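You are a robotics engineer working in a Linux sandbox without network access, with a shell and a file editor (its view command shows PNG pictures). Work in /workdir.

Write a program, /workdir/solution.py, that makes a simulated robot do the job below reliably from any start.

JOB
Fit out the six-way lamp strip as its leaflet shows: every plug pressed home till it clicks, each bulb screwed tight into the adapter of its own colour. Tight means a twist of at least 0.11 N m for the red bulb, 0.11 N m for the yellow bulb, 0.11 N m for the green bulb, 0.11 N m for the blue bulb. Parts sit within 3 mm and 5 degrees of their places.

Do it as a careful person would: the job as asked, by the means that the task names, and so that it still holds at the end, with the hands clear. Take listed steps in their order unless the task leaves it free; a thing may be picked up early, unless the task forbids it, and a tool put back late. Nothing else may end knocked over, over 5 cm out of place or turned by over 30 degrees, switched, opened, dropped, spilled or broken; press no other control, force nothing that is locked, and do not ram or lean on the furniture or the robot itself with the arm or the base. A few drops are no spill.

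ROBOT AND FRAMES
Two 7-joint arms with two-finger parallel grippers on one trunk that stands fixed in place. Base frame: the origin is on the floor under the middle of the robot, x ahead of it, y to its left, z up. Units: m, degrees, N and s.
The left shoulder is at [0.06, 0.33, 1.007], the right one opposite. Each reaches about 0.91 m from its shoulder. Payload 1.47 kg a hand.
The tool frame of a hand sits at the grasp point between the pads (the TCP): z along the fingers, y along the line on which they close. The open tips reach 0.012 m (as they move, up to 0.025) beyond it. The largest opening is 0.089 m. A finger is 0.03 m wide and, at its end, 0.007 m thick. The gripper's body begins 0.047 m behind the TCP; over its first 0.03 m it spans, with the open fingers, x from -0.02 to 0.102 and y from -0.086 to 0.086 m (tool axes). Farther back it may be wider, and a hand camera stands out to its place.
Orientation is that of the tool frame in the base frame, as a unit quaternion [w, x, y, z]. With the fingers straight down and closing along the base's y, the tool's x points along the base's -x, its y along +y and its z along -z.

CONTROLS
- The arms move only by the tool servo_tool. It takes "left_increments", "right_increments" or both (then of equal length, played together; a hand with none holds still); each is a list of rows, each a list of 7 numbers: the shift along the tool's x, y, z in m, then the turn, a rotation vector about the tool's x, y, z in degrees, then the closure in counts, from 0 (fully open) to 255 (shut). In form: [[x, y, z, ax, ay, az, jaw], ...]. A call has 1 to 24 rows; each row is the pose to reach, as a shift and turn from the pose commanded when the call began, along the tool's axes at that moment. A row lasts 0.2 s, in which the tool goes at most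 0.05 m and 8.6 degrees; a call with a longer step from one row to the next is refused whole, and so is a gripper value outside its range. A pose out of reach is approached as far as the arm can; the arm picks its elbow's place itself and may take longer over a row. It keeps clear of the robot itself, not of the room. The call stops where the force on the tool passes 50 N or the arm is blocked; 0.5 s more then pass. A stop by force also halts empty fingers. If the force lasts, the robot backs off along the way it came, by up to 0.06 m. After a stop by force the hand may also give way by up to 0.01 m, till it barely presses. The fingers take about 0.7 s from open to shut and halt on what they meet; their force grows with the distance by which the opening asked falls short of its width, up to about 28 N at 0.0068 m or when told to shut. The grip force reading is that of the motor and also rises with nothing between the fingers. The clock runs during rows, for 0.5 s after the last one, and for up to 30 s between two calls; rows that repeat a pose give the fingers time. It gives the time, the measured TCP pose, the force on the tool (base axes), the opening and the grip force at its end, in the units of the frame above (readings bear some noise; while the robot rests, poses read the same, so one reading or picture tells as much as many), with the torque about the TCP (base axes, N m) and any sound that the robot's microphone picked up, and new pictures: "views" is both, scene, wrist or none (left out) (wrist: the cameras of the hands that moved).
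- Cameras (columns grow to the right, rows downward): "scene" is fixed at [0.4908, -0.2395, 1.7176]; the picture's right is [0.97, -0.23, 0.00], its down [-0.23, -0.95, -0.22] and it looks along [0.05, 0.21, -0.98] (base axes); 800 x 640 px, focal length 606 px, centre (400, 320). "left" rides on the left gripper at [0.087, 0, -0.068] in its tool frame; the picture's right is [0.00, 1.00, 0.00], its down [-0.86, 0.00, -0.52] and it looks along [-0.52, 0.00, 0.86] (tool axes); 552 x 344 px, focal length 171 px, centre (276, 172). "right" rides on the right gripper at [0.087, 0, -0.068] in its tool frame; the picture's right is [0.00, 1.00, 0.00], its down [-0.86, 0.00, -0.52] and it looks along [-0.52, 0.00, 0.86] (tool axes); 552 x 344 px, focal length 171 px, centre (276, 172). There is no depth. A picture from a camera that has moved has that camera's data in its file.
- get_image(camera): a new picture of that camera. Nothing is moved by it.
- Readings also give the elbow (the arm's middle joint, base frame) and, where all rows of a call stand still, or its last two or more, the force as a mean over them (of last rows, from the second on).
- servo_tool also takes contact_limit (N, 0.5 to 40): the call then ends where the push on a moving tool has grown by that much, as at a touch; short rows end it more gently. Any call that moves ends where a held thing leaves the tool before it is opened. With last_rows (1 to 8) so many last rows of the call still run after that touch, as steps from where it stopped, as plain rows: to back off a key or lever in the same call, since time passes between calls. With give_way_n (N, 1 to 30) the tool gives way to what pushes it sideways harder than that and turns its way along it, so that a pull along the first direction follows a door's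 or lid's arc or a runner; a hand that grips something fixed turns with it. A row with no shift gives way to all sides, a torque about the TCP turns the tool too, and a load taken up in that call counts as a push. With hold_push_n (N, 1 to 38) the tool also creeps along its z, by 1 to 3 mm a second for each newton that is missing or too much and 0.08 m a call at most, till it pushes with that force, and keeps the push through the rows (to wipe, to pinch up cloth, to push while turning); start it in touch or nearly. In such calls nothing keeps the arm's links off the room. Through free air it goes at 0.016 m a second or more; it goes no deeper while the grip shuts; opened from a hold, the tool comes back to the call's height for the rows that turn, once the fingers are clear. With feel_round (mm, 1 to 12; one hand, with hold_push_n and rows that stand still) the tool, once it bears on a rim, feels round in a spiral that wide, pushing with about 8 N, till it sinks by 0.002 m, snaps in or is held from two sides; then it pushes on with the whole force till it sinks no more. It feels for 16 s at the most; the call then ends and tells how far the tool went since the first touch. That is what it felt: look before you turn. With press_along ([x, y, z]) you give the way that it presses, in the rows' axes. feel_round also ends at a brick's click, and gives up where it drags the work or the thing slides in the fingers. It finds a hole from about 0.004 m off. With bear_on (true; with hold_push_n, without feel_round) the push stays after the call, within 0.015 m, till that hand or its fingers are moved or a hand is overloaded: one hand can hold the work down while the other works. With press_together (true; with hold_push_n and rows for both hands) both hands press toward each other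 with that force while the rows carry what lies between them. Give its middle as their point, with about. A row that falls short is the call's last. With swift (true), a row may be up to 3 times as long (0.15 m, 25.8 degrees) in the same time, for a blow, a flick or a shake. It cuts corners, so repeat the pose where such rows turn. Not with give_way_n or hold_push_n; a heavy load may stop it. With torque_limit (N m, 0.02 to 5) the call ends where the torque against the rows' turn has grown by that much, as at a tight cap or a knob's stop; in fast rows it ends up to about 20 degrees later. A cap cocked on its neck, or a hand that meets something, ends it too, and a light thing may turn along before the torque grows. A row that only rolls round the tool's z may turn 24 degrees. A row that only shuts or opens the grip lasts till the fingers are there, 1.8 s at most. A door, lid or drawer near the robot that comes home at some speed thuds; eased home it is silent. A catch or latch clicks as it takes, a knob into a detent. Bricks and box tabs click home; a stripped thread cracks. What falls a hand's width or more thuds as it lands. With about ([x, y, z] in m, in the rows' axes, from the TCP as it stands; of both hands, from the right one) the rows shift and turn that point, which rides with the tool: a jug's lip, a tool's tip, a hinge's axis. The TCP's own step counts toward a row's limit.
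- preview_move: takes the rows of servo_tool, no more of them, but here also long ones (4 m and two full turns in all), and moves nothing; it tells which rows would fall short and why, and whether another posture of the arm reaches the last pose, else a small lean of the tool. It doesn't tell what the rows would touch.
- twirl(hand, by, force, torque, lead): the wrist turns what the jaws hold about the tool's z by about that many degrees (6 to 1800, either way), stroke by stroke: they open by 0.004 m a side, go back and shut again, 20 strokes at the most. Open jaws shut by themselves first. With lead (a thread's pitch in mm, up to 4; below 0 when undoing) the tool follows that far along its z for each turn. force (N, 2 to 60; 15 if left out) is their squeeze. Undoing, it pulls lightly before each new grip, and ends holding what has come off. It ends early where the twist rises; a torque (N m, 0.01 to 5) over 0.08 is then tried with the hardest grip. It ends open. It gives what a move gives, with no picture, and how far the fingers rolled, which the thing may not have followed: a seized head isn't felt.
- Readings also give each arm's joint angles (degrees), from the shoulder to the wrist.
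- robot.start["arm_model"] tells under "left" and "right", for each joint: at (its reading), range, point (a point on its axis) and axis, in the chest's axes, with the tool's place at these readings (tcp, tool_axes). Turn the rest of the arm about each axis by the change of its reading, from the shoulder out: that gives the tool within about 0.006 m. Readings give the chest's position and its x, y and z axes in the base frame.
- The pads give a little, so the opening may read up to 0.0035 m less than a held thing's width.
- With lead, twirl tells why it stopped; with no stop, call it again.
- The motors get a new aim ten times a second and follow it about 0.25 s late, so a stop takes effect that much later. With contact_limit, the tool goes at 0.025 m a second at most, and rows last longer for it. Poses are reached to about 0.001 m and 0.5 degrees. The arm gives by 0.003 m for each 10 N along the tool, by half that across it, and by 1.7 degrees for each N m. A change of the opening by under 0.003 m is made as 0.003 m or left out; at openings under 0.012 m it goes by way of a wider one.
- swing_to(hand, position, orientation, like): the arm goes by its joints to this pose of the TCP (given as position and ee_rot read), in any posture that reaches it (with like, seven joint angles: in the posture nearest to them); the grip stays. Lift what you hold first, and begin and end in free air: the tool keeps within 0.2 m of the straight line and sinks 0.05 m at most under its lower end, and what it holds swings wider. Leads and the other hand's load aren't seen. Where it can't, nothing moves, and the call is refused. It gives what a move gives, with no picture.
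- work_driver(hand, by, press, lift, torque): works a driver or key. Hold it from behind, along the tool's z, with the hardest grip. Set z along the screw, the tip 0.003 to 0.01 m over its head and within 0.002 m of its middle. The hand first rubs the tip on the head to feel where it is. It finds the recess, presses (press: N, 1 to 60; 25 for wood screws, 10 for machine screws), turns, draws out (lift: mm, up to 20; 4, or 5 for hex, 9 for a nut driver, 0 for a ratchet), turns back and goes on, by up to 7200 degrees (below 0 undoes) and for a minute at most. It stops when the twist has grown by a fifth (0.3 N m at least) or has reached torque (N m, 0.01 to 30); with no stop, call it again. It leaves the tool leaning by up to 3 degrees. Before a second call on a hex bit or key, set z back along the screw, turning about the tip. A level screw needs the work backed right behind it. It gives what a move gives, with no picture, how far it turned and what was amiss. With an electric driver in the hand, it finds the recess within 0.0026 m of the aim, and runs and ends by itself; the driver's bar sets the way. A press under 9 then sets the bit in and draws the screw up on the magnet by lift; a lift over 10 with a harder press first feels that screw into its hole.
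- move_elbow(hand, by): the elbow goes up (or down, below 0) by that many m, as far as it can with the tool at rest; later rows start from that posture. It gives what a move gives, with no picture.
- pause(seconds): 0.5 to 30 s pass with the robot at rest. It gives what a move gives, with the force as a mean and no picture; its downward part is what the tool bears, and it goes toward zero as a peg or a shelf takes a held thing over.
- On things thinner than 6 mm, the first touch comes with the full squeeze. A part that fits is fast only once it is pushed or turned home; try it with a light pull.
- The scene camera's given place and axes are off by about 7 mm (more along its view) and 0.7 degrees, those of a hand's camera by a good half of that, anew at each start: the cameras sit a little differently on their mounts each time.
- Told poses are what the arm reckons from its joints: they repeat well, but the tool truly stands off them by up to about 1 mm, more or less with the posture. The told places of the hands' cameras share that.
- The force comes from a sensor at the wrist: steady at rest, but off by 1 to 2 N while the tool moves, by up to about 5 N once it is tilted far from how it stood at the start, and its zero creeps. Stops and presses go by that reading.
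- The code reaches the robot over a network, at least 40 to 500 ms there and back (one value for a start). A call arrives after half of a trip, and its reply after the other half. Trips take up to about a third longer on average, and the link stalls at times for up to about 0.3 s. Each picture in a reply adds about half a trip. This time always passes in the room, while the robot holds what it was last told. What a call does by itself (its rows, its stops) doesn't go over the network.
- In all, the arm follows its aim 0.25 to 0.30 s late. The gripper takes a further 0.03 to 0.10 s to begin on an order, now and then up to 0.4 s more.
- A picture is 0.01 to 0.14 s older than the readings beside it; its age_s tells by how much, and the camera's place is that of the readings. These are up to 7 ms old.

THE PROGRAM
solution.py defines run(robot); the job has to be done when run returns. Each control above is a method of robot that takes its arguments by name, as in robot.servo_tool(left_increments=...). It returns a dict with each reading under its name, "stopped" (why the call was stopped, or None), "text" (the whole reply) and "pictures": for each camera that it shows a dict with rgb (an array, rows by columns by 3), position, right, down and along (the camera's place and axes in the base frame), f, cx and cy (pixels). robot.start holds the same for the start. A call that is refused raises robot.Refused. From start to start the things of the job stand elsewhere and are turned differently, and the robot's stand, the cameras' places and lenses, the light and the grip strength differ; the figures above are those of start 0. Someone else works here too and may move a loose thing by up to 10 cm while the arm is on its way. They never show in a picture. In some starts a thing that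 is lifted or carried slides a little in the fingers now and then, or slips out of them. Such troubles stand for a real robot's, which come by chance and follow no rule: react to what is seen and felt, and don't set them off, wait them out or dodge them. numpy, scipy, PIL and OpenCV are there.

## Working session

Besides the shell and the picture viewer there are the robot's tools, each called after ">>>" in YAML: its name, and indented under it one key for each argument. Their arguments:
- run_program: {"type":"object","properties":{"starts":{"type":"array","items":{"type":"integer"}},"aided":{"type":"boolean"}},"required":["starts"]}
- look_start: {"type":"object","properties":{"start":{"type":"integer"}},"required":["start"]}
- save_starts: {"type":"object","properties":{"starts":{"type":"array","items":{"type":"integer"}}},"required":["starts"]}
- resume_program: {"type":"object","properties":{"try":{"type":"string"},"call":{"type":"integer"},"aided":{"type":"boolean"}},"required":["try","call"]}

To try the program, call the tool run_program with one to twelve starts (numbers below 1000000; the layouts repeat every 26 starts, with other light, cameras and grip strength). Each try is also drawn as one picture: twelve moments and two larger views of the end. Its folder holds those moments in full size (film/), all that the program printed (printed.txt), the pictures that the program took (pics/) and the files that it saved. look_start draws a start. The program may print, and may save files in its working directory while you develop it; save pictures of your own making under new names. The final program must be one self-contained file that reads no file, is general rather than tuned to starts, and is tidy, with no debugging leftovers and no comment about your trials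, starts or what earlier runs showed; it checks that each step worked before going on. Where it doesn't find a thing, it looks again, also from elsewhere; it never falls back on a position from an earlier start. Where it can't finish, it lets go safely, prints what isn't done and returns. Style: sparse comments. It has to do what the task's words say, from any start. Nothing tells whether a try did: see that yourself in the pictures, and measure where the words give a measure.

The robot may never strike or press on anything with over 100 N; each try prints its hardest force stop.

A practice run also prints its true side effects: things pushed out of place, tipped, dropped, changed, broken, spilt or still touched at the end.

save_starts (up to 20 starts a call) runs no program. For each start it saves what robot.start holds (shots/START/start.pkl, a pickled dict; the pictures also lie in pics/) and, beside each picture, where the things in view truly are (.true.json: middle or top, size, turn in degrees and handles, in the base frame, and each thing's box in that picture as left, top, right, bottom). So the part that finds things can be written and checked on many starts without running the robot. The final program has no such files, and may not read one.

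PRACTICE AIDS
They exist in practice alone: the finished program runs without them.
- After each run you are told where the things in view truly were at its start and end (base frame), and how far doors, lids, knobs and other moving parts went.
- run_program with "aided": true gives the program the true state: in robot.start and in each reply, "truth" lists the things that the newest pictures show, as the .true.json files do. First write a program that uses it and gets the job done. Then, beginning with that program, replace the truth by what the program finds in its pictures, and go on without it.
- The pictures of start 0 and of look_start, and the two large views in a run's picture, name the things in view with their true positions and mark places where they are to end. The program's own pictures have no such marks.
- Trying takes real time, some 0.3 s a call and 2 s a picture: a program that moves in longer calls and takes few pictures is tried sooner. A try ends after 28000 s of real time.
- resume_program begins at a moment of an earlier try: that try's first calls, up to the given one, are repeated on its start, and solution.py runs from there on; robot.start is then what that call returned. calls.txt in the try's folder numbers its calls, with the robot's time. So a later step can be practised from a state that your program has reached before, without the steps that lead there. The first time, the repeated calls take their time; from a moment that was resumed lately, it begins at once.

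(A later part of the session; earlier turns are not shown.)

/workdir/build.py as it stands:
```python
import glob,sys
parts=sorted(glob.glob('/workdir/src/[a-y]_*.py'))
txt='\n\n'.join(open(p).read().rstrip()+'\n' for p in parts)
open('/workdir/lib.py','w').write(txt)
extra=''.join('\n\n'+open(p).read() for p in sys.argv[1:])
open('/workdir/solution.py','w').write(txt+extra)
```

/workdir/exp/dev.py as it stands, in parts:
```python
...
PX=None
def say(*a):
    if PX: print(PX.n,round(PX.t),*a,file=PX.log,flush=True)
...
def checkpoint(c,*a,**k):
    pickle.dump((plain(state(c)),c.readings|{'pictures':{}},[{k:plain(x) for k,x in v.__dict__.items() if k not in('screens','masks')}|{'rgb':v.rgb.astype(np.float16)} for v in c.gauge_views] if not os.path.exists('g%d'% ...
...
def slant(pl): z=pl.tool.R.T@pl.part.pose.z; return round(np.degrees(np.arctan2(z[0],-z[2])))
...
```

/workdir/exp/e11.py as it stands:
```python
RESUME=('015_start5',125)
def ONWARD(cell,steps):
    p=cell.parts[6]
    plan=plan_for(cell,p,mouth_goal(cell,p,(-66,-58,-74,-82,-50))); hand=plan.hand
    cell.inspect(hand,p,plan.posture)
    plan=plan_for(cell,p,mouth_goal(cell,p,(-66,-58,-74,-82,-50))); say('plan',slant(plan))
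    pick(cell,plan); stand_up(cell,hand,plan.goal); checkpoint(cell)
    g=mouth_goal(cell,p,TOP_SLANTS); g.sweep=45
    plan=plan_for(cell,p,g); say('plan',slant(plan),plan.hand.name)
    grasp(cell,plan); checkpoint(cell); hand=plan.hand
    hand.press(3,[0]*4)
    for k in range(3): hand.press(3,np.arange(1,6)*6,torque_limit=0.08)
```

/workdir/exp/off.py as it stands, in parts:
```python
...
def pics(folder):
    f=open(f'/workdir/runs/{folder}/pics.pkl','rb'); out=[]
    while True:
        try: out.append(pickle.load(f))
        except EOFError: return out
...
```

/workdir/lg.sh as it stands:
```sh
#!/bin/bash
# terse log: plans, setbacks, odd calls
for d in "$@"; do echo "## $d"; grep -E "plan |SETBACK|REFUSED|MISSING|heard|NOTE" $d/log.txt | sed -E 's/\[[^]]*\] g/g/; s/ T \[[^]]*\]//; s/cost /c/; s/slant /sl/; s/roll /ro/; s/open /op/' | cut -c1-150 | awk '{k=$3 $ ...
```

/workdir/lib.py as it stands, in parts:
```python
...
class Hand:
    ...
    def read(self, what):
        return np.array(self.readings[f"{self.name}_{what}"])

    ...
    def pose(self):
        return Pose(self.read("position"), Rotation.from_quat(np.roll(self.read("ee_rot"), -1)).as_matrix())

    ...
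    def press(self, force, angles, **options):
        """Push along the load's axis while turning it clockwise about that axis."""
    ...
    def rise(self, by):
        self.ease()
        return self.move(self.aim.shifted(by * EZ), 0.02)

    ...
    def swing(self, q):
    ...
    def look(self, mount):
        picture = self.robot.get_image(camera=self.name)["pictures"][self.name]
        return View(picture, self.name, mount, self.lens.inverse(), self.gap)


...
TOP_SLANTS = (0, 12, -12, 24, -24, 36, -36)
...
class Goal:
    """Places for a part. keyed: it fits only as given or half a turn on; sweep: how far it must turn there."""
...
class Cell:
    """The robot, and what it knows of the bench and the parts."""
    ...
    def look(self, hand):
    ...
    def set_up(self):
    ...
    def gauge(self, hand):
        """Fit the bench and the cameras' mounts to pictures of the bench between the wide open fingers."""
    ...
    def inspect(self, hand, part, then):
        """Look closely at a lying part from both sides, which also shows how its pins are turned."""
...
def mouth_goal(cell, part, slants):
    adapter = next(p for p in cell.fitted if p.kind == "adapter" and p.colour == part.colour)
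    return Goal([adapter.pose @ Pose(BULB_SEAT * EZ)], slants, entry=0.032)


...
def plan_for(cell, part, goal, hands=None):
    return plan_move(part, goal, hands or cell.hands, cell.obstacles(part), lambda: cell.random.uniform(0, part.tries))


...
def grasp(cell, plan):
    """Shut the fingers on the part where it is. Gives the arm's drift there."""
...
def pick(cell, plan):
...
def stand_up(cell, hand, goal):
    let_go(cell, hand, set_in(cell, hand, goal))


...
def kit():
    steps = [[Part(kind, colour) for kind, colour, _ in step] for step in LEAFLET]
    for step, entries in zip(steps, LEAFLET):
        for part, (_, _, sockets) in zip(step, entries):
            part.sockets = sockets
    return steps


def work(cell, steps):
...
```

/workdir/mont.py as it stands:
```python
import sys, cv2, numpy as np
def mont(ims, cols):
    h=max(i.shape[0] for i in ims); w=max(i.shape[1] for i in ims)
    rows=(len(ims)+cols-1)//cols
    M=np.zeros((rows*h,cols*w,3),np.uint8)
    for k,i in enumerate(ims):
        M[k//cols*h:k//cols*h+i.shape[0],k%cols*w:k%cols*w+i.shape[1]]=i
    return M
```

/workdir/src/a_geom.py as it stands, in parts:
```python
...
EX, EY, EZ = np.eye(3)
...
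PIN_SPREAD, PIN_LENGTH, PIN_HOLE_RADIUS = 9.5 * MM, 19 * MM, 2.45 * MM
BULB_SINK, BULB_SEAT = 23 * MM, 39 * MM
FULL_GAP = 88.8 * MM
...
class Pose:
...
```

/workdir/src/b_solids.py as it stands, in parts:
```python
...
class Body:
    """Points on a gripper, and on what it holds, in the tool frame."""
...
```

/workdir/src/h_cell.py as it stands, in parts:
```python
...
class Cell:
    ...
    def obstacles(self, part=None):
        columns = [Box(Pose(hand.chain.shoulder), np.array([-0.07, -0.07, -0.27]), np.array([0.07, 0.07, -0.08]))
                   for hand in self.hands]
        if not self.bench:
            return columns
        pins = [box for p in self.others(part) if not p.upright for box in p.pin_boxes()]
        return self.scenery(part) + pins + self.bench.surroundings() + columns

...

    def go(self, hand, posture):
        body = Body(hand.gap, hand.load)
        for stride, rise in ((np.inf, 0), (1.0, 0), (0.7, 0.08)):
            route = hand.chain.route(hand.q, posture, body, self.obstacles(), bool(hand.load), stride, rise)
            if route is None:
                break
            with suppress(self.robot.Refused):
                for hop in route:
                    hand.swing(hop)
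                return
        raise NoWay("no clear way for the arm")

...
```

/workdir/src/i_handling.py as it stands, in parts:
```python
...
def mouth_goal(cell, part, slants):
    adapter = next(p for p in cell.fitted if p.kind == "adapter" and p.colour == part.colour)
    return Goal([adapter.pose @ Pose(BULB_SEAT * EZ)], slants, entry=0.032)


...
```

```bash
cd /workdir && python3 - <<'E'
import re
p='src/h_cell.py'; s=open(p).read()
s=s.replace('''    def go(self, hand, posture):
        body = Body(hand.gap, hand.load)
''','''    def get_clear(self, hand, body):
        """Rise straight up from between things, so that the arm may swing."""
        rises = np.arange(0, 0.121, 0.01)
        room = body.room(hand.pose.p + np.outer(rises, EZ), [hand.pose.R] * len(rises), self.obstacles(), 0.02)
        if rise := rises[np.argmax(room > 0.006)]:
            hand.rise(rise)

    def go(self, hand, posture):
        body = Body(hand.gap, hand.load)
        self.get_clear(hand, body)
''')
open(p,'w').write(s)
E
ls runs/015_start5 | head -40; ./lg.sh runs/015_start5; tail -12 runs/015_start5/log.txt | cut -c1-200; python3 build.py exp/dev.py exp/e11.py
```

```text
calls.txt
cp103.pkl
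cp11.pkl
cp125.pkl
cp151.pkl
cp156.pkl
cp30.pkl
cp47.pkl
cp69.pkl
cp86.pkl
film
film.png
g3
log.txt
pics
pics.pkl
printed.txt
solution.py
## runs/015_start5
11 16 plan stand_up night light right c1.07 sl58 ro0 op59 3.9s
22 44 REFUSED swing_to it found no way there; nothing moved
30 56 plan plug_in night light right c1.06 sl0 ro0 op59 1.2s
     45 81.2 r servo 8 ('hold_push_n', 26) g 46.4 F [-4.5, -2.5, 22.8]  heard: snap
47 84 plan stand_up night light right c2.62 sl66 ro10 op52 2.3s
69 118 plan plug_in night light right c1.19 sl12 ro0 op59 1.6s
     84 143.5 r servo 8 ('hold_push_n', 26) g 46.7 F [-6.2, -1.6, 23.9]  heard: snap
86 147 plan stand_up red adapter right c0.96 sl58 ro0 op53 7.9s
103 185 plan plug_in red adapter right c0.79 sl0 ro0 op53 1.3s
     123 225.0 r servo 8 ('hold_push_n', 34) g 40.8 F [-1.6, -2.3, 30.5]  heard: snap
125 228 plan stand_up blue adapter right c1.65 sl66 ro0 op53 6.8s
151 273 plan plug_in blue adapter right c1.63 sl24 ro0 op53 3.0s
156 285 SETBACK the blue adapter is not where it was
     150 272.2 r servo 1 [ 610.5 -171.9  821.9] g 48.3 F [0.0, -0.2, 0.1] T [-0.03, -0.03, 0.0] 
     151 273.4 r servo 3 [ 610.8 -172.8  870.1] g 48.3 F [0.1, 0.0, 0.2] T [-0.05, -0.01, -0.03] 
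151 273 == checkpoint
151 273 plan plug_in blue adapter right cost 1.63 slant 24 roll 0 open 53 3.0s
151 273 plan plug_in blue adapter right cost 1.62 slant 24 roll 0 open 53 3.0s
     152 280.4 r servo 1 [ 610.9 -172.8  869.8] g 53.7 F [0.1, 0.0, 0.0] T [-0.05, -0.03, -0.02] 
     153 281.9 r swing 0 [ 611.1 -179.2  867.6] g 53.7 F [0.2, 0.1, -0.2] T [-0.05, -0.03, -0.02] [ 40  22 -16 138  29 -29 -16]
     154 283.4 r swing 0 [ 611.4 -186.4  865.9] g 53.7 F [-0.2, 0.0, 0.1] T [-0.02, -0.04, -0.02] [ 25  14  -8 128  31  10 -45]
     155 284.6 r swing 0 [ 610.9 -189.1  865.1] g 53.7 F [0.2, 0.2, 0.3] T [-0.04, 0.01, 0.0] [ 17  16  -4 122  33  26 -60]
156 285  look 164 drift [-0.1 -0.1 -0.2]
156 285 SETBACK the blue adapter is not where it was
156 285 == checkpoint
```

>>> resume_program:
  try: "015_start5"
  call: 125
  aided: true

```text
start 5: the program crashed; ended at 250 s after 16 calls; force stops 0; side effects: ls red is still touched; ls adapter0 does not stay where it was left; ls red does not stay where it was left; picture: runs/019_start5/film.png
truly, at the start (base frame, m): dome night light middle [0.732, -0.177, 0.753], turned 66.0 degrees; dome night light middle [0.466, -0.215, 0.753], turned 71.0 degrees; red bulb adapter middle [0.379, -0.147, 0.75], turned -59.0 degrees; yellow bulb adapter middle [0.631, -0.088, 0.75], turned -100.0 degrees; green bulb adapter middle [0.592, -0.031, 0.75], turned 132.0 degrees; blue bulb adapter middle [0.737, -0.327, 0.75], turned 11.0 degrees; red bulb middle [0.537, 0.03, 0.749], turned -44.0 degrees; yellow bulb middle [0.568, -0.301, 0.749], turned 147.0 degrees; green bulb middle [0.46, 0.089, 0.749], turned -71.0 degrees; blue bulb middle [0.658, -0.385, 0.749], turned -134.0 degrees; stand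 post middle [0.785, -0.361, 0.8], turned -45.0 degrees; stopper rod middle [0.826, -0.32, 0.806], turned -45.0 degrees; lamp strip leaflet middle [0.82, 0.051, 0.863], turned -44.0 degrees
truly, at the end (base frame, m): dome night light middle [0.738, -0.078, 0.781], turned 180.0 degrees; dome night light middle [0.601, 0.057, 0.781], turned -180.0 degrees; red bulb adapter middle [0.554, 0.111, 0.797], turned 144.0 degrees; yellow bulb adapter middle [0.631, -0.088, 0.75], turned -100.0 degrees; green bulb adapter middle [0.592, -0.031, 0.75], turned 132.0 degrees; blue bulb adapter middle [0.737, -0.327, 0.75], turned 11.0 degrees; red bulb middle [0.557, 0.099, 0.876], turned -119.0 degrees; yellow bulb middle [0.568, -0.301, 0.749], turned 147.0 degrees; blue bulb middle [0.658, -0.385, 0.749], turned -134.0 degrees; lamp strip leaflet middle [0.82, 0.051, 0.863], turned -44.0 degrees
Traceback (most recent call last):
  File "solution.py", line 1687, in run
    PX=Proxy(robot,RESUME[1]); steps=kit(); cell=Cell(PX,sum(steps,[])); restore(cell,'/workdir/runs/'+RESUME[0],RESUME[1]); ONWARD(cell,steps)
                                                                                                                             ~~~~~~^^^^^^^^^^^^
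  File "solution.py", line 1699, in ONWARD
    pick(cell,plan); stand_up(cell,hand,plan.goal); checkpoint(cell)
                     ~~~~~~~~^^^^^^^^^^^^^^^^^^^^^
  File "solution.py", line 1494, in stand_up
    let_go(cell, hand, set_in(cell, hand, goal))
                       ~~~~~~^^^^^^^^^^^^^^^^^^
  File "solution.py", line 1477, in set_in
    pose, drift = carry(cell, hand, goal)
                  ~~~~~^^^^^^^^^^^^^^^^^^
  File "solution.py", line 1436, in carry
    pose, drift = bring(cell, hand, goal), check_load(cell, hand)
                  ~~~~~^^^^^^^^^^^^^^^^^^
  File "solution.py", line 1427, in bring
    cell.go(hand, q[i, k])
    ~~~~~~~^^^^^^^^^^^^^^^
  File "solution.py", line 1636, in g
    try: r=f(*a,**k)
           ~^^^^^^^^
  File "solution.py", line 1170, in go
    hand.swing(hop)
    ~~~~~~~~~~^^^^^
  File "solution.py", line 999, in swing
    raise Setback("the arm was held up")
<run_path>.Setback: the arm was held up
```

```bash
cd /workdir && cut -c1-260 runs/019_start5/log.txt; tail -22 runs/019_start5/calls.txt | cut -c1-200
```

```text
     126 229.4 r servo 2 [549.6 100.2 875.8] g 48.1 F [0.0, 0.0, -0.4] T [-0.01, -0.01, -0.01] 
     127 231.3 r swing 0 [484.8  47.8 867.4] g 48.3 F [0.2, 0.1, -0.4] T [-0.05, 0.02, -0.01] [ 46  30   1  92 -14  66  53]
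     128 232.2 r swing 0 [485.2  47.4 807.3] g 48.3 F [-0.3, -0.1, -0.4] T [0.0, -0.03, 0.02] [ 46  35   1  95 -15  59  55]
129 232  look 71 drift [-0.2 -0.3  0. ]
     130 234.7 r swing 0 [483.4  64.3 837.5] g 48.3 F [0.1, 0.0, 0.1] T [-0.02, 0.01, 0.0] [ 62  24 -16 115 -20  31 128]
131 235  look 82 drift [-0.2 -0.3 -0. ]
131 235  review red bulb [536.5  29.7 749.1] tilt 78 ERR [-0.5 -0.3  0.1] tilt 78 yaw -44.0 pins -133/-0
131 235  inspect red bulb [536.5  29.7 749.1] tilt 78 ERR [-0.5 -0.3  0.1] tilt 78 yaw -44.0 pins -133/-0
131 235 plan -82
     132 236.1 r servo 1 [483.6  64.5 837.6] g 51.3 F [0.2, 0.1, 0.1] T [-0.04, 0.0, -0.01] 
     133 237.9 r swing 0 [512.2  21.9 815.1] g 51.3 F [-0.1, -0.1, 0.0] T [0.0, -0.03, -0.02] [ 21  23  16 123   2  16  79]
134 238  look 79 drift [-0.2 -0.1 -0.1]
134 238  review red bulb [536.5  29.6 749.1] tilt 79 ERR [-0.5 -0.4  0.1] tilt 78 yaw -44.0 pins -134/-0
     135 241.3 r servo 12 ('contact_limit', 6) [521.7  35.7 767.7] g 51.3 F [0.0, 0.1, 0.1] T [-0.02, -0.02, -0.02] 
     136 242.9 r servo 1 [521.7  35.7 767.9] g 44.3 F [0.0, 0.1, 0.2] T [-0.02, -0.01, -0.01] 
     137 244.2 r servo 3 [521.9  36.  807.7] g 44.3 F [-0.1, 0.1, -0.3] T [0.0, -0.04, -0.02] 
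138 244  look 58 drift [-0.  -0.  -0.1]
138 244  load [ 0.   0.1 16.6] [-56.8   0.3  -7.4] red bulb [536.7  29.4 789. ] tilt 79 ERR [ 0.7 -0.6  0. ] tilt 78 yaw -38.0 pins -134/-0
     139 246.2 r swing 0 [525.6  47.5 907.4] g 44.3 F [-0.5, 0.0, -0.5] T [0.0, -0.09, -0.05] [ 17  15  22 123   3  14  92]
     140 248.4 r swing 0 [538.4  80.6 907.5] g 44.3 F [-0.1, 0.0, -0.1] T [-0.03, -0.03, -0.06] [  1  44  45 131   1 -56 126]
     141 249.5 r swing 0 [544.9  89.1 894.6] g 44.3 F [-0.6, -6.0, 10.5] T [-0.19, -0.13, -0.17] [  2  62  49 123  -3 -73 138]
141 250 SETBACK the arm was held up
120 215.2 s servo_tool
121 220.6 s servo_tool
122 222.8 s servo_tool
123 225.0 s servo_tool
124 227.3 s servo_tool
125 227.9 s servo_tool
126 229.4 s servo_tool
127 231.3 s swing_to
128 232.2 s swing_to
129 232.3 s get_image
130 234.7 s swing_to
131 234.8 s get_image
132 236.1 s servo_tool
133 237.9 s swing_to
134 237.9 s get_image
135 241.3 s servo_tool
136 242.9 s servo_tool
137 244.2 s servo_tool
138 244.3 s get_image
139 246.2 s swing_to
140 248.4 s swing_to
141 249.5 s swing_to
```

View /workdir/runs/019_start5/film.png

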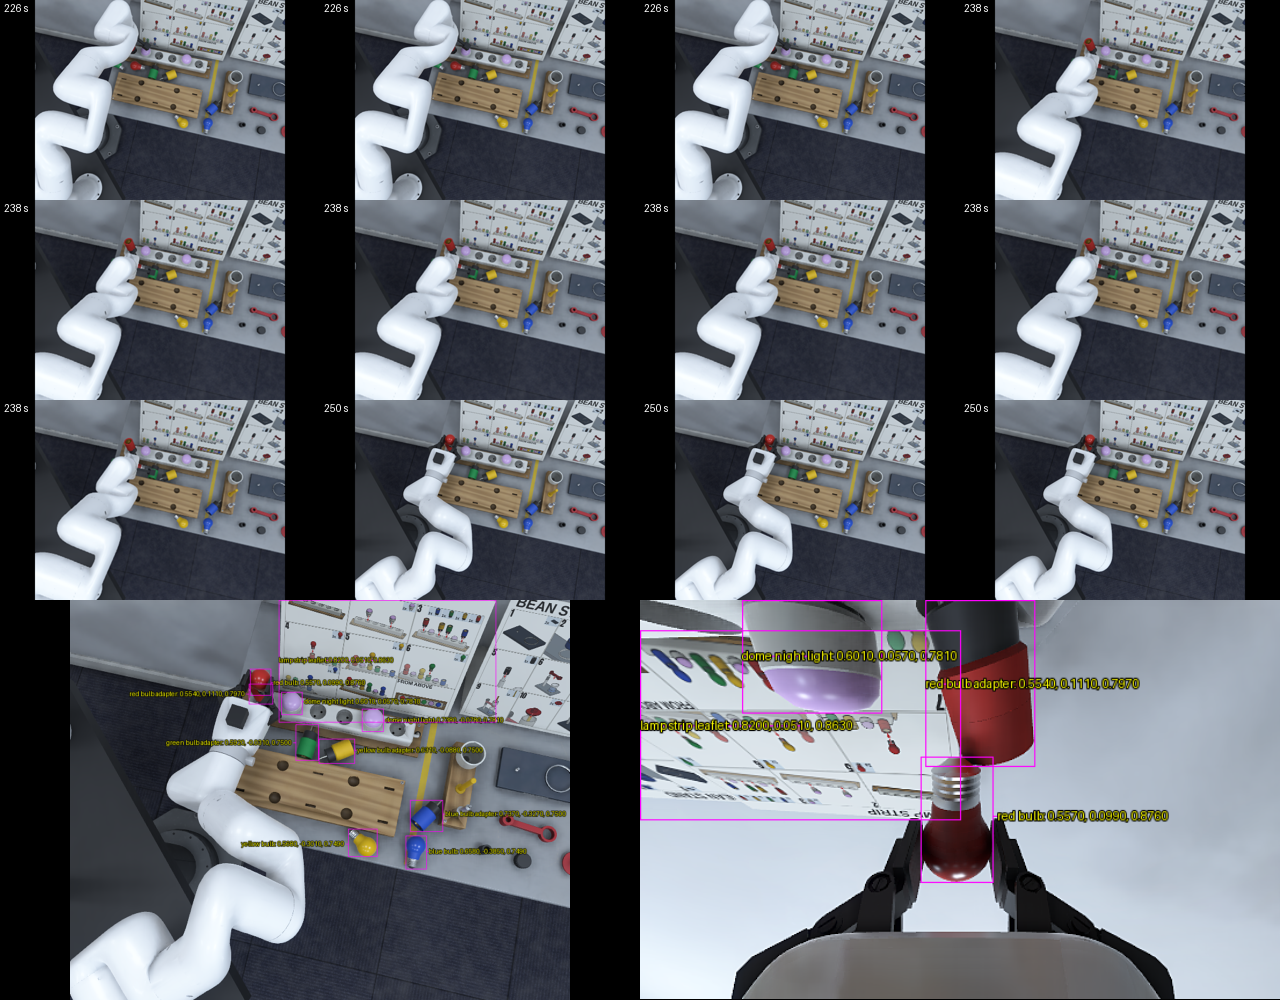

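```bash
cd /workdir && awk '$1>=108 && $1<=127' runs/015_start5/log.txt | cut -c1-260; PYTHONPATH=$PYTHONPATH:exp python3 - <<'E'
from off import *
for f in ('015_start5','019_start5'):
  for r in pics(f):
    if r['n']>100:
        print(f,r['n'],[(t['centre'],t['tilt']) for t in r['truth'] or [] if t['name']=='red bulb adapter'])
E
```

```text
     108 196.1 r servo 12 ('contact_limit', 6) [ 631.3 -171.3  808.9] g 53.2 F [0.1, 0.1, -0.1] T [-0.02, -0.01, 0.01] 
     109 197.8 r servo 1 [ 631.3 -171.4  808.9] g 40.5 F [0.0, 0.1, 0.0] T [-0.03, -0.03, 0.01] 
     110 199.0 r servo 3 [ 630.7 -171.6  848.7] g 40.5 F [0.0, 0.1, -1.0] T [-0.02, -0.01, 0.0] 
111 199  look 109 drift [-0.  -0.2 -0.3]
111 199  load [-1.2 -0.  12.8] [  0.2  -0.1 -57.3] red adapter [ 629.6 -171.9  815.5] tilt 1 ERR [-0.4 -0.9 -1.5] tilt 0 yaw -143.0 pins -150/1
     112 201.4 r swing 0 [556.2 102.  909.1] g 40.5 F [-0.4, 0.2, -0.5] T [-0.04, -0.08, -0.01] [40 41  1 68 -1 71 71]
     113 202.4 r swing 0 [556.7 102.  858.6] g 40.5 F [-0.1, 0.5, -0.4] T [-0.07, -0.03, 0.0] [40 43  1 72 -1 64 71]
114 202  look 99 drift [-0.2  0.1 -0.2]
114 202  load [-0.5  0.1 12.1] [  0.6  -0.  -57.3] red adapter [556.8 101.9 826.3] tilt 0 ERR [-0.2 -0.1 -0.7] tilt 1 yaw -173.0 pins -180/0
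     115 204.0 r servo 3 [556.5 102.1 839. ] g 40.5 F [0.1, 0.4, -0.4] T [-0.06, 0.02, 0.0] 
     116 206.0 r servo 10 ('contact_limit', 3) [556.7 102.5 835.1] g 40.5 F [-0.1, 0.2, 0.4] T [-0.07, 0.01, 0.0]  stopped in row 7 (right hand): the force on the tool changed by as much as was asked; the commanded pose now lies on the row's line, as far along
116 206  lower -> 18.9
     117 211.0 r servo 18 ('hold_push_n', 5) ('torque_limit', 0.06) [557.6 102.7 834.8] g 40.5 F [0.2, -0.9, 5.3] T [-0.08, 0.02, 0.02] 
     118 211.8 r servo 1 [555.9 102.8 834.3] g 40.5 F [-0.2, 0.5, 1.2] T [0.0, -0.04, 0.0] 
     119 213.8 r servo 7 [553.2 101.9 835.9] g 40.5 F [-0.3, 0.5, -0.8] T [-0.08, -0.05, 0.0] 
     120 215.2 r servo 10 ('contact_limit', 3) [553.2 101.7 834.9] g 40.5 F [0.1, 0.4, 0.0] T [-0.05, 0.01, 0.0]  stopped in row 4 (right hand): the force on the tool changed by as much as was asked; the commanded pose now lies on the row's line, as far along 
120 215  lower -> 18.7
     121 220.6 r servo 24 ('hold_push_n', 5) ('torque_limit', 0.06) [553.7 102.7 830.9] g 40.5 F [0.4, 0.8, 0.6] T [-0.04, -0.01, 0.11]  stopped in row 18 (right hand): the torque grew by the amount asked; the commanded pose is now the measured one
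     122 222.8 r servo 8 ('hold_push_n', 26) [555.9 104.4 820.4] g 40.5 F [-2.1, -1.4, 21.3] T [-0.2, 0.1, 0.37] 
     123 225.0 r servo 8 ('hold_push_n', 34) [555.8 102.8 811.7] g 40.8 F [-1.6, -2.3, 30.5] T [-0.16, 0.07, 0.19]  heard: snap
     124 227.3 r servo 1 [555.8 102.7 811.8] g 48.3 F [-0.1, 0.3, 0.2] T [-0.06, -0.02, -0.01] 
     125 228.5 r servo 3 [550.1  98.  833. ] g 48.3 F [0.2, 0.2, -0.6] T [-0.03, 0.01, -0.02] 
125 228 == checkpoint
125 228 plan stand_up blue adapter right cost 1.65 slant 66 roll 0 open 53 6.8s
     126 236.7 r swing 0 [630.7 -24.3 839.2] g 48.3 F [-0.2, 0.0, -0.5] T [-0.03, -0.05, 0.0] [36 44 -8 76 -2 62 58]
     127 239.1 r swing 0 [ 698.5 -302.4  810.3] g 48.3 F [0.0, 0.2, -0.1] T [-0.04, 0.01, 0.0] [ 25  47 -22  80  -6  58  12]
015_start5 107 [([0.63, -0.171, 0.777], 0)]
015_start5 111 [([0.63, -0.171, 0.817], 0)]
015_start5 114 [([0.557, 0.102, 0.827], 1)]
015_start5 128 [([0.554, 0.103, 0.786], 3)]
015_start5 131 [([0.554, 0.103, 0.786], 3)]
015_start5 135 [([0.554, 0.103, 0.786], 3)]
015_start5 139 [([0.554, 0.103, 0.786], 3)]
015_start5 142 [([0.554, 0.103, 0.786], 3)]
015_start5 156 [([0.554, 0.103, 0.786], 3)]
019_start5 129 [([0.554, 0.11, 0.797], 22)]
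019_start5 131 [([0.554, 0.11, 0.797], 22)]
019_start5 134 [([0.554, 0.11, 0.797], 22)]
019_start5 138 [([0.554, 0.11, 0.797], 22)]
```

```bash
cd /workdir && cat > exp/e11.py <<'E'
class Halt(BaseException): pass
def recover(cell): checkpoint(cell); raise Halt()
def ONWARD(cell,steps):
    work(cell,[[cell.parts[2]]]); checkpoint(cell)
    p=cell.parts[6]
    plan=plan_for(cell,p,mouth_goal(cell,p,(-66,-58,-74,-82,-50))); hand=plan.hand
    cell.gauge(hand)
    cell.inspect(hand,p,plan.posture)
    plan=plan_for(cell,p,mouth_goal(cell,p,(-66,-58,-74,-82,-50))); say('plan',slant(plan))
    pick(cell,plan); stand_up(cell,hand,plan.goal); checkpoint(cell)
    g=mouth_goal(cell,p,TOP_SLANTS); g.sweep=45
    plan=plan_for(cell,p,g); say('plan',slant(plan),plan.hand.name)
    grasp(cell,plan); checkpoint(cell); hand=plan.hand
    hand.press(3,[0]*4)
    for k in range(3): hand.press(3,np.arange(1,6)*6,torque_limit=0.08)
def FROM_START(r):
    steps=kit(); cell=Cell(r,sum(steps,[])); cell.set_up()
    try: ONWARD(cell,steps)
    except (Halt,Setback): pass
E
python3 build.py exp/dev.py exp/e11.py
```

```text
(no output)
```

>>> run_program:
  starts: [0,5]
  aided: true

```text
start 0: the program ran to its end; ended at 203 s after 98 calls; force stops 0; side effects: ls red is still touched; picture: runs/020_start0/film.png
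truly, at the start (base frame, m): dome night light middle [0.647, -0.169, 0.753], turned 40.0 degrees; dome night light middle [0.364, 0.224, 0.753], turned -158.0 degrees; red bulb adapter middle [0.521, 0.11, 0.75], turned 142.0 degrees; yellow bulb adapter middle [0.499, 0.032, 0.777], turned -45.0 degrees; green bulb adapter middle [0.682, -0.123, 0.75], turned -34.0 degrees; blue bulb adapter middle [0.555, -0.209, 0.75], turned -49.0 degrees; red bulb middle [0.484, -0.158, 0.749], turned -105.0 degrees; yellow bulb middle [0.478, 0.146, 0.753], turned -142.0 degrees; green bulb middle [0.355, -0.014, 0.749], turned -14.0 degrees; blue bulb middle [0.597, 0.022, 0.749], turned 145.0 degrees; lamp strip leaflet middle [0.71, 0.263, 0.863], turned -45.0 degrees; stand post middle [0.714, -0.219, 0.8], turned -45.0 degrees; stopper rod middle [0.755, -0.178, 0.806], turned -45.0 degrees
truly, at the end (base frame, m): dome night light middle [0.647, -0.169, 0.753], turned 40.0 degrees; red bulb adapter middle [0.486, 0.241, 0.816], turned 0.0 degrees; yellow bulb adapter middle [0.499, 0.032, 0.777], turned -45.0 degrees; green bulb adapter middle [0.682, -0.123, 0.75], turned -34.0 degrees; blue bulb adapter middle [0.555, -0.209, 0.75], turned -49.0 degrees; red bulb middle [0.487, 0.242, 0.88], turned -115.0 degrees; yellow bulb middle [0.478, 0.146, 0.753], turned -142.0 degrees; green bulb middle [0.355, -0.014, 0.749], turned -14.0 degrees; blue bulb middle [0.597, 0.022, 0.749], turned 145.0 degrees; lamp strip leaflet middle [0.71, 0.263, 0.863], turned -45.0 degrees

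start 5: the program ran to its end; ended at 100 s after 54 calls; force stops 0; side effects: none; picture: runs/020_start5/film.png
truly, at the start (base frame, m): dome night light middle [0.732, -0.177, 0.753], turned 66.0 degrees; dome night light middle [0.466, -0.215, 0.753], turned 71.0 degrees; red bulb adapter middle [0.379, -0.147, 0.75], turned -59.0 degrees; yellow bulb adapter middle [0.631, -0.088, 0.75], turned -100.0 degrees; green bulb adapter middle [0.592, -0.031, 0.75], turned 132.0 degrees; blue bulb adapter middle [0.737, -0.327, 0.75], turned 11.0 degrees; red bulb middle [0.537, 0.03, 0.749], turned -44.0 degrees; yellow bulb middle [0.568, -0.301, 0.749], turned 147.0 degrees; green bulb middle [0.46, 0.089, 0.749], turned -71.0 degrees; blue bulb middle [0.658, -0.385, 0.749], turned -134.0 degrees; stand post middle [0.785, -0.361, 0.8], turned -45.0 degrees; stopper rod middle [0.826, -0.32, 0.806], turned -45.0 degrees; lamp strip leaflet middle [0.82, 0.051, 0.863], turned -44.0 degrees
truly, at the end (base frame, m): dome night light middle [0.732, -0.177, 0.753], turned 66.0 degrees; dome night light middle [0.466, -0.215, 0.753], turned 71.0 degrees; red bulb adapter middle [0.556, 0.102, 0.785], turned 180.0 degrees; yellow bulb adapter middle [0.631, -0.088, 0.75], turned -100.0 degrees; green bulb adapter middle [0.592, -0.031, 0.75], turned 132.0 degrees; blue bulb adapter middle [0.737, -0.327, 0.75], turned 11.0 degrees; red bulb middle [0.525, 0.015, 0.749], turned -115.0 degrees; yellow bulb middle [0.568, -0.301, 0.749], turned 147.0 degrees; green bulb middle [0.46, 0.089, 0.749], turned -71.0 degrees; blue bulb middle [0.658, -0.385, 0.749], turned -134.0 degrees; lamp strip leaflet middle [0.82, 0.051, 0.863], turned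 -44.0 degrees
```

```bash
cd /workdir && sed -E 's/the commanded pose.*//; s/stopped in row/STOP row/; s/\((left|right) hand\)//' runs/020_start0/log.txt | awk '$1>=28' | cut -c1-190; echo; sed -E 's/the commanded pose.*//; s/stopped in row/STOP row/' runs/020_start5/log.txt | awk '$1>=38' | cut -c1-190
```

```text
     28 69.4 l servo 13 ('contact_limit', 3) [519.8 -48.9 787.9] g 40.8 F [0.0, 0.1, 0.2] T [-0.02, 0.0, -0.01]  STOP row 11 : force; 
28 69  lower -> -0.4
     29 70.8 l servo 1 [519.8 -48.9 787.9] g 47.5 F [-0.1, 0.2, -0.1] T [-0.03, -0.02, -0.01] 
     30 72.4 l servo 3 [519.  -48.5 836.3] g 47.5 F [0.1, 0.1, -0.1] T [0.0, 0.02, -0.01] 
30 72 == checkpoint
30 72 plan stand_up red adapter left cost 1.79 slant 82 roll 0 open 53 2.6s
     31 76.5 l swing 0 [507.  -39.9 842.1] g 47.5 F [-0.4, -0.1, -0.1] T [0.01, -0.04, -0.02] [ 49  30  -5  98 -14  55 -10]
32 76  look 91 drift [ 0.1 -0.3  0.2]
     33 79.3 l swing 0 [504.7 -66.2 846.3] g 47.5 F [0.2, -0.2, -0.3] T [0.02, 0.04, -0.01] [45 37 -8 84 11 67 34]
34 79  look 47 drift [-0.1  0.2  0.1]
34 79  review red adapter [541.4 -57.4 773.6] tilt 86 ERR [ 0.4 -1.4 -1.4] tilt 90 yaw 44.0 pins 30/74
34 79  inspect red adapter [541.4 -57.4 773.6] tilt 86 ERR [ 0.4 -1.4 -1.4] tilt 90 yaw 44.0 pins 39/57
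34 79 plan stand_up red adapter left cost 1.74 slant 82 roll 0 open 53 2.6s
     35 84.3 l servo 1 [504.6 -66.1 846.4] g 52.9 F [0.1, -0.2, -0.3] T [0.03, 0.04, -0.01] 
     36 87.8 l swing 0 [524.4 -39.7 838.5] g 52.9 F [0.1, 0.1, -0.1] T [-0.01, 0.02, -0.01] [ 66  34 -33 100  24  50 158]
37 88  look 119 drift [-0.4 -0.5  0.3]
37 88  review red adapter [541.1 -57.1 774.4] tilt 90 ERR [ 0.1 -1.1 -0.6] tilt 90 yaw 44.0 pins 44/57
     38 92.4 l servo 12 ('contact_limit', 6) [525.6 -41.  787.8] g 52.9 F [0.0, 0.2, -0.1] T [-0.02, 0.0, -0.01] 
     39 94.3 l servo 1 [525.6 -41.1 788. ] g 40.5 F [-0.1, 0.3, 2.3] T [-0.04, -0.01, -0.01] 
     40 95.9 l servo 3 [526.  -40.3 827.2] g 40.5 F [0.0, 0.0, -0.7] T [0.0, 0.01, -0.02] 
41 96  look 71 drift [-0.5 -0.4  0.3]
41 96  load [-0.4  0.  13.7] [56.7  0.1 -8.5] red adapter [542.3 -57.2 813.3] tilt 89 ERR [ 1.3 -1.2 -0.7] tilt 90 yaw 44.0 pins 43/57
     42 98.5 l swing 0 [450.3 -10.2 856.9] g 40.5 F [0.1, -0.1, -0.7] T [0.04, 0.02, -0.01] [ 79  38 -36  92  -3  76 147]
     43 100.2 l swing 0 [376.8  22.1 857. ] g 40.5 F [0.1, 0.2, -1.2] T [0.11, -0.03, -0.01] [ 92  57 -34  86 -27 104 137]
     44 101.5 l swing 0 [377.4  22.4 828.6] g 40.5 F [0.1, 0.1, -1.1] T [0.08, -0.02, 0.01] [ 91  61 -32  84 -25 103 138]
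45 102  look 81 drift [-0.4 -0.2 -0.4]
45 102  load [ 0.   0.1 13.4] [56.7  0.1 -8.5] red adapter [381.8  35.3 806. ] tilt 0 ERR [ 0.8  0.3 -1. ] tilt 1 yaw -69.0 pins -75/-0
     46 106.7 l servo 18 ('contact_limit', 3) [377.3  23.3 798.4] g 40.5 F [0.2, 0.2, -0.1] T [0.1, -0.04, 0.0]  STOP row 17 : force; 
46 107  lower -> 0.1
     47 108.0 l servo 1 [377.   22.4 798.4] g 48.1 F [0.1, 0.2, -0.8] T [0.1, -0.03, -0.01] 
     48 109.6 l servo 3 [377.7  22.9 846.9] g 48.1 F [0.1, 0.1, -1.0] T [0.13, -0.05, 0.0] 
48 110 == checkpoint
48 110 plan plug_in red adapter left cost 0.73 slant 0 roll 0 open 53 1.2s
48 110 plan plug_in red adapter left cost 0.73 slant 0 roll 0 open 53 1.2s
     49 113.3 l servo 1 [377.7  22.7 846.6] g 53.2 F [0.1, 0.0, -1.0] T [0.14, -0.05, 0.01] 
     50 115.6 l swing 0 [378.1  25.2 876.9] g 53.2 F [0.2, 0.2, -0.7] T [0.08, 0.0, 0.01] [ 82  38 -25  94 -23  95  92]
     51 118.0 l swing 0 [380.1  29.2 876.3] g 53.2 F [0.3, 0.1, -0.6] T [0.02, 0.03, 0.0] [ 64  18 -14 110 -13  76  25]
     52 120.9 l swing 0 [380.9  35.2 859.6] g 53.2 F [0.2, -0.1, -0.2] T [0.01, 0.03, 0.0] [ 50   2  -7 133   0  44 -63]
53 121  look 78 drift [0.2 0.1 0.2]
53 121  review red adapter [381.6  35.7 775.2] tilt 1 ERR [ 0.6 -0.3 -1.8] tilt 0 yaw -69.0 pins -75/-1
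     54 125.0 l servo 12 ('contact_limit', 6) [381.4  35.4 808.9] g 53.2 F [-0.1, 0.0, -0.2] T [0.01, -0.01, 0.0] 
     55 126.9 l servo 1 [381.3  35.5 809.1] g 40.5 F [-0.1, 0.0, -0.1] T [0.01, 0.0, -0.01] 
     56 128.5 l servo 3 [381.8  35.7 849.2] g 40.5 F [0.2, 0.1, -0.6] T [-0.01, 0.02, -0.01] 
57 128  look 64 drift [ 0.2 -0.1  0. ]
57 128  load [-0.8 -0.1 12.8] [  0.7  -0.  -57.3] red adapter [382.5  36.2 815.4] tilt 1 ERR [ 0.5  0.2 -0.6] tilt 0 yaw -70.0 pins -75/-1
     58 131.3 l swing 0 [484.5 243.6 858.9] g 40.5 F [0.0, -0.1, -0.6] T [0.01, -0.01, 0.0] [ 33   2 -21 134   1  43 -20]
59 131  look 125 drift [-0.4  0.3  0.2]
59 131  load [-0.4 -0.  12.3] [  0.9  -0.  -57.3] red adapter [484.1 242.2 825.9] tilt 0 ERR [-0.9 -0.8 -0.1] tilt 1 yaw 5.0 pins -0/-0
     60 133.6 l servo 3 [484.9 243.  840.3] g 40.5 F [0.0, 0.2, -0.7] T [-0.04, -0.01, -0.01] 
     61 135.9 l servo 10 ('contact_limit', 3) [484.9 243.3 835.1] g 40.5 F [-0.1, 0.1, 0.1] T [-0.01, 0.01, 0.0]  STOP row 7 : force; 
61 136  lower -> 18.9
     62 140.4 l servo 18 ('hold_push_n', 5) ('torque_limit', 0.06) [484.2 243.6 831.4] g 40.5 F [0.4, 0.1, -0.3] T [-0.1, 0.03, 0.06]  STOP row 16 : the torque grew by the amount asked; 
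     63 143.2 l servo 8 ('hold_push_n', 26) [487.  242.6 817.2] g 40.5 F [-1.1, 0.1, 16.7] T [-0.09, 0.01, 0.36] 
     64 145.8 l servo 8 ('hold_push_n', 34) [485.8 242.8 810.3] g 40.5 F [-2.5, 0.8, 30.0] T [0.04, 0.11, 0.2]  heard: snap
     65 149.0 l servo 11 ('hold_push_n', 1) [484.2 243.5 810.5] g 40.5 F [1.3, -0.4, 0.6] T [0.02, 0.02, 0.15] 
     66 150.4 l servo 1 [484.1 243.5 810.4] g 48.3 F [0.2, 0.0, -0.2] T [0.0, 0.04, -0.01] 
     67 151.9 l servo 3 [483.3 243.9 858.3] g 48.3 F [-0.1, -0.1, -0.3] T [0.01, 0.0, -0.01] 
67 152 == checkpoint
     68 155.1 l swing 0 [ 446.6 -114.3  866.8] g 48.3 F [-0.2, -0.2, -0.4] T [-0.01, -0.02, 0.0] [ 34  22  12 110  16  38   4]
     69 157.2 l swing 0 [ 446.1 -115.2  806.3] g 48.3 F [-0.1, 0.1, 0.0] T [-0.02, -0.01, 0.01] [ 34  29  13 111  16  30   2]
70 157  look 34 drift [0.1 0.2 0.3]
     71 159.9 l swing 0 [ 469.  -103.3  807.3] g 48.3 F [-0.3, 0.4, -0.2] T [-0.07, -0.04, -0.02] [ 44  27   3 114 -20  23 -30]
72 160  look 33 drift [0.1 0.  0.1]
72 160  review red bulb [ 484.1 -158.6  749.2] tilt 78 ERR [ 0.1 -0.6  0.2] tilt 78 yaw -105.0 pins -151/-0
72 160  inspect red bulb [ 484.1 -158.6  749.2] tilt 78 ERR [ 0.1 -0.6  0.2] tilt 78 yaw -105.0 pins -151/-0
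72 160 plan -82
     73 162.3 l servo 1 [ 469.  -103.3  807.2] g 53.2 F [-0.2, 0.3, -0.1] T [-0.06, -0.03, -0.02] 
     74 164.2 l swing 0 [ 458.9 -158.9  815.2] g 53.2 F [0.0, 0.4, -0.5] T [-0.04, -0.02, -0.02] [ 55  42   2  82 -25  60   7]
75 164  look 41 drift [0.1 0.2 0.2]
75 164  review red bulb [ 484.1 -158.6  749.2] tilt 78 ERR [ 0.1 -0.6  0.2] tilt 78 yaw -105.0 pins -151/0
     76 168.4 l servo 12 ('contact_limit', 6) [ 472.1 -148.7  768.5] g 53.2 F [-0.3, 0.5, -0.3] T [-0.06, -0.05, -0.03] 
     77 170.3 l servo 1 [ 471.9 -148.8  767.5] g 43.5 F [-0.1, 0.3, -0.4] T [-0.03, -0.03, -0.02] 
     78 171.8 l servo 3 [ 472.1 -148.9  807.9] g 43.5 F [-0.1, 0.3, -0.9] T [-0.02, -0.03, -0.02] 
79 172  look 25 drift [-0.   0.1  0.1]
79 172  load [-0.6  0.  16.4] [-56.9   0.1  -7.1] red bulb [ 484.  -158.9  789.6] tilt 79 ERR [ 0.  -0.9  0.6] tilt 78 yaw -101.0 pins -151/0
     80 174.9 l swing 0 [484.5   6.9 908.5] g 43.5 F [0.0, 0.2, -1.1] T [0.04, -0.05, -0.02] [ 54  26   1  99 -44  78 -11]
     81 176.8 l swing 0 [474.4 230.7 907.8] g 43.5 F [0.0, 0.4, -1.1] T [0.09, -0.08, -0.03] [ 52  18  -5 134 -75  88 -28]
     82 178.1 l swing 0 [474.9 230.1 888.3] g 43.5 F [-0.3, 0.6, -1.0] T [0.07, -0.07, -0.07] [ 52  21  -5 133 -75  87 -26]
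83 178  look 0 drift [0. 0. 0.]
83 178  load [-0.3  0.  15.7] [-56.8   0.2  -7.2] red bulb [484.3 243.4 871. ] tilt 0 ERR [ 0.3 -0.6 -0. ] tilt 1 yaw -115.0 pins 165/0
     84 182.3 l servo 18 ('contact_limit', 3) [475.8 230.6 865.5] g 43.5 F [0.2, 0.7, -0.5] T [0.11, -0.07, -0.04]  STOP row 12 : force; 
84 182  lower -> 9.3
     85 183.4 l servo 1 [475.7 231.1 882.2] g 43.5 F [-0.2, 0.5, -1.7] T [0.1, -0.1, -0.07]  heard: pop
     86 185.6 l servo 16 ('contact_limit', 3) [477.  232.9 877.6] g 43.5 F [0.3, -0.4, -1.4] T [-0.01, -0.12, -0.04]  STOP row 6 : force; 
86 186  lower -> 21.4
     87 186.7 l servo 1 [477.  233.4 882.1] g 43.5 F [0.0, 0.4, -1.5] T [0.08, -0.07, -0.05] 
     88 188.9 l servo 16 ('contact_limit', 3) [472.7 228.  877.5] g 43.5 F [0.2, 0.8, -1.0] T [0.09, -0.11, -0.09]  STOP row 6 : force; 
88 189  lower -> 21.3
     89 190.2 l servo 1 [472.8 228.  883. ] g 43.5 F [0.0, 0.5, -1.5] T [0.08, -0.07, -0.06] 
     90 191.8 l servo 16 ('contact_limit', 3) [477.2 232.6 882.9] g 43.5 F [-0.2, 0.2, -1.3] T [0.05, -0.06, -0.05]  STOP row 2 : force; 
90 192  lower -> 26.7
     91 192.9 l servo 1 [477.2 232.4 886.8] g 43.5 F [-0.2, 0.3, -1.6] T [0.09, -0.07, -0.07] 
     92 194.8 l servo 18 ('contact_limit', 3) [470.4 223.1 883.2] g 43.5 F [0.2, 0.9, -0.4] T [0.14, -0.1, -0.04]  STOP row 3 : force; 
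92 195  lower -> 27.0
     93 196.0 l servo 1 [470.3 223.3 887.3] g 43.5 F [1.3, 1.1, -1.7] T [0.19, -0.28, -0.09] 
     94 197.9 l servo 18 ('contact_limit', 3) [472.2 231.5 883.5] g 43.5 F [-0.1, 0.3, -0.8] T [0.09, -0.09, -0.05]  STOP row 3 : force; 
94 198  lower -> 27.3
     95 199.2 l servo 1 [472.2 231.6 887.1] g 43.5 F [0.0, 0.4, -1.6] T [0.08, -0.08, -0.05] 
     96 200.9 l servo 18 ('contact_limit', 3) [477.5 228.7 883.4] g 43.5 F [-0.2, 0.5, -0.7] T [0.09, -0.09, -0.07]  STOP row 3 : force; 
96 201  lower -> 27.2
     97 202.1 l servo 1 [477.5 228.9 887.1] g 43.5 F [0.1, 0.5, -1.6] T [0.08, -0.07, -0.04] 
     98 203.2 l servo 1 [477.3 229.1 896.8] g 43.5 F [0.0, 0.4, -1.7] T [0.11, -0.09, -0.04] 

     38 78.8 r servo 3 [508.5 -50.2 849.3] g 40.8 F [0.0, 0.6, -0.8] T [-0.08, -0.01, 0.01] 
39 79  look 119 drift [-0.2  0.1  0.1]
39 79  load [ 0.8  0.  12.1] [  1.3  -0.1 -57.3] red adapter [509.  -49.9 817.2] tilt 2 ERR [0.  0.1 0.2] tilt 0 yaw -121.0 pins -120/1
     40 81.2 r swing 0 [554.6 103.8 858.2] g 40.8 F [0.1, 0.1, -0.7] T [0.0, 0.01, -0.01] [43 43 -2 73  0 63 71]
41 81  look 135 drift [0.  0.3 0.3]
41 81  load [ 0.8  0.  12.3] [  1.4  -0.1 -57.3] red adapter [555.7 102.9 825.4] tilt 0 ERR [ 0.7 -0.1  0.4] tilt 1 yaw 179.0 pins -180/0
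     42 82.5 r servo 3 [553.7 103.  839.7] g 40.8 F [0.2, 0.5, -0.3] T [-0.04, 0.03, 0.0] 
     43 84.5 r servo 10 ('contact_limit', 3) [554.2 102.8 835.4] g 40.8 F [-0.1, 0.4, 0.1] T [-0.06, -0.02, 0.01]  STOP row 7 (right hand): force; 
43 84  lower -> 19.3
     44 87.3 r servo 18 ('hold_push_n', 5) ('torque_limit', 0.06) [554.1 103.3 829.9] g 40.8 F [0.2, 0.7, 0.5] T [-0.04, 0.0, 0.11]  STOP row 11 (right hand): the torque grew by the amount a
     45 89.5 r servo 8 ('hold_push_n', 26) [555.2 103.1 817.3] g 40.5 F [-4.6, -4.4, 24.2] T [-0.26, 0.09, 0.04]  heard: snap
     46 92.1 r servo 10 ('hold_push_n', 1) [554.7 102.3 817.4] g 40.5 F [-0.7, -1.7, 1.1] T [-0.24, -0.01, 0.03] 
     47 93.0 r servo 1 [555.2 103.1 817.2] g 48.3 F [-0.2, 0.2, -0.2] T [-0.03, -0.04, 0.0] 
     48 94.2 r servo 3 [554.4 101.8 865. ] g 48.3 F [-0.3, 0.4, -0.2] T [-0.06, -0.06, 0.0] 
48 94 == checkpoint
     49 96.0 r swing 0 [484.5  47.  870. ] g 48.3 F [-0.5, 0.2, 0.0] T [-0.05, -0.05, 0.02] [ 59  30 -16  92  -5  65  47]
     50 97.1 r swing 0 [484.6  47.1 810. ] g 48.3 F [0.2, 0.2, 0.3] T [-0.03, 0.03, 0.0] [ 58  36 -15  95  -5  58  48]
51 97  look 83 drift [-0.3  0.3  0.3]
     52 99.5 r swing 0 [483.7  63.9 840.8] g 48.3 F [0.2, 0.0, 0.1] T [-0.03, 0.01, 0.0] [ 78  26 -34 115  -6  30 119]
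53 100  look 110 drift [-0.3  0.   0.4]
53 100 SETBACK the red bulb is not where it was
```

```bash
cd /workdir
sed -i 's/BULB_SINK, BULB_SEAT = 23 \* MM, 39 \* MM/BULB_SINK, BULB_SEAT = 23 * MM, 48.3 * MM/' src/a_geom.py
python3 - <<'E'
p='/workdir/src/i_handling.py'; s=open(p).read()
s=s.replace('''    return Goal([adapter.pose @ Pose(BULB_SEAT * EZ)], slants, entry=0.032)''','''    return Goal([adapter.pose @ Pose(BULB_SEAT * EZ)], slants, entry=0.024)''')
open(p,'w').write(s)
E
cat > exp/e11.py <<'E'
RESUME=('020_start0',67)
def ONWARD(cell,steps):
    p=cell.parts[6]
    plan=plan_for(cell,p,mouth_goal(cell,p,(-66,-58,-74,-82,-50))); hand=plan.hand
    cell.inspect(hand,p,plan.posture)
    plan=plan_for(cell,p,mouth_goal(cell,p,(-66,-58,-74,-82,-50))); say('plan',slant(plan))
    pick(cell,plan); stand_up(cell,hand,plan.goal); checkpoint(cell)
    g=mouth_goal(cell,p,TOP_SLANTS); g.sweep=45
    plan=plan_for(cell,p,g); say('plan',slant(plan),plan.hand.name)
    grasp(cell,plan); checkpoint(cell); hand=plan.hand
    hand.press(3,[0]*4)
    for k in range(3): hand.press(3,np.arange(1,6)*6,torque_limit=0.08)
    cell.look(hand); say(PX.truth)
E
python3 build.py exp/dev.py exp/e11.py
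cat > lf.sh <<'E'
#!/bin/bash
# full log from call $2 (to $3)
sed -E 's/the commanded pose.*//; s/stopped in row/STOP/; s/ \((left|right) hand\)//; s/the torque grew by the amount asked/torque/; s/\(.(contact_limit|hold_push_n|torque_limit|feel_round)., ([0-9.]+)\)/\1=\2/g; s/contact_limit/cl/; s/hold_push_n/push/; s/torque_limit/tl/; s/^ +//; s/, /,/g; s/  +/ /g' runs/$1/log.txt | awk -v a=${2:-0} -v b=${3:-99999} '$1>=a && $1<=b' | cut -c1-${W:-170}
E
chmod +x lf.sh
```

```text
(no output)
```

>>> resume_program:
  try: "020_start0"
  call: 67
  aided: true

```text
start 0: the program ran to its end; ended at 210 s after 32 calls; force stops 0; side effects: ls red is still touched; picture: runs/021_start0/film.png
truly, at the start (base frame, m): dome night light middle [0.647, -0.169, 0.753], turned 40.0 degrees; dome night light middle [0.364, 0.224, 0.753], turned -158.0 degrees; red bulb adapter middle [0.521, 0.11, 0.75], turned 142.0 degrees; yellow bulb adapter middle [0.499, 0.032, 0.777], turned -45.0 degrees; green bulb adapter middle [0.682, -0.123, 0.75], turned -34.0 degrees; blue bulb adapter middle [0.555, -0.209, 0.75], turned -49.0 degrees; red bulb middle [0.484, -0.158, 0.749], turned -105.0 degrees; yellow bulb middle [0.478, 0.146, 0.753], turned -142.0 degrees; green bulb middle [0.355, -0.014, 0.749], turned -14.0 degrees; blue bulb middle [0.597, 0.022, 0.749], turned 145.0 degrees; lamp strip leaflet middle [0.71, 0.263, 0.863], turned -45.0 degrees; stand post middle [0.714, -0.219, 0.8], turned -45.0 degrees; stopper rod middle [0.755, -0.178, 0.806], turned -45.0 degrees
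truly, at the end (base frame, m): dome night light middle [0.647, -0.169, 0.753], turned 40.0 degrees; dome night light middle [0.364, 0.224, 0.753], turned -158.0 degrees; red bulb adapter middle [0.484, 0.244, 0.785], turned 0.0 degrees; yellow bulb adapter middle [0.499, 0.032, 0.777], turned -45.0 degrees; green bulb adapter middle [0.682, -0.123, 0.75], turned -34.0 degrees; blue bulb adapter middle [0.555, -0.209, 0.75], turned -49.0 degrees; red bulb middle [0.484, 0.244, 0.847], turned 155.0 degrees; yellow bulb middle [0.478, 0.146, 0.753], turned -142.0 degrees; green bulb middle [0.355, -0.014, 0.749], turned -14.0 degrees; blue bulb middle [0.597, 0.022, 0.749], turned 145.0 degrees; lamp strip leaflet middle [0.71, 0.263, 0.863], turned -45.0 degrees
```

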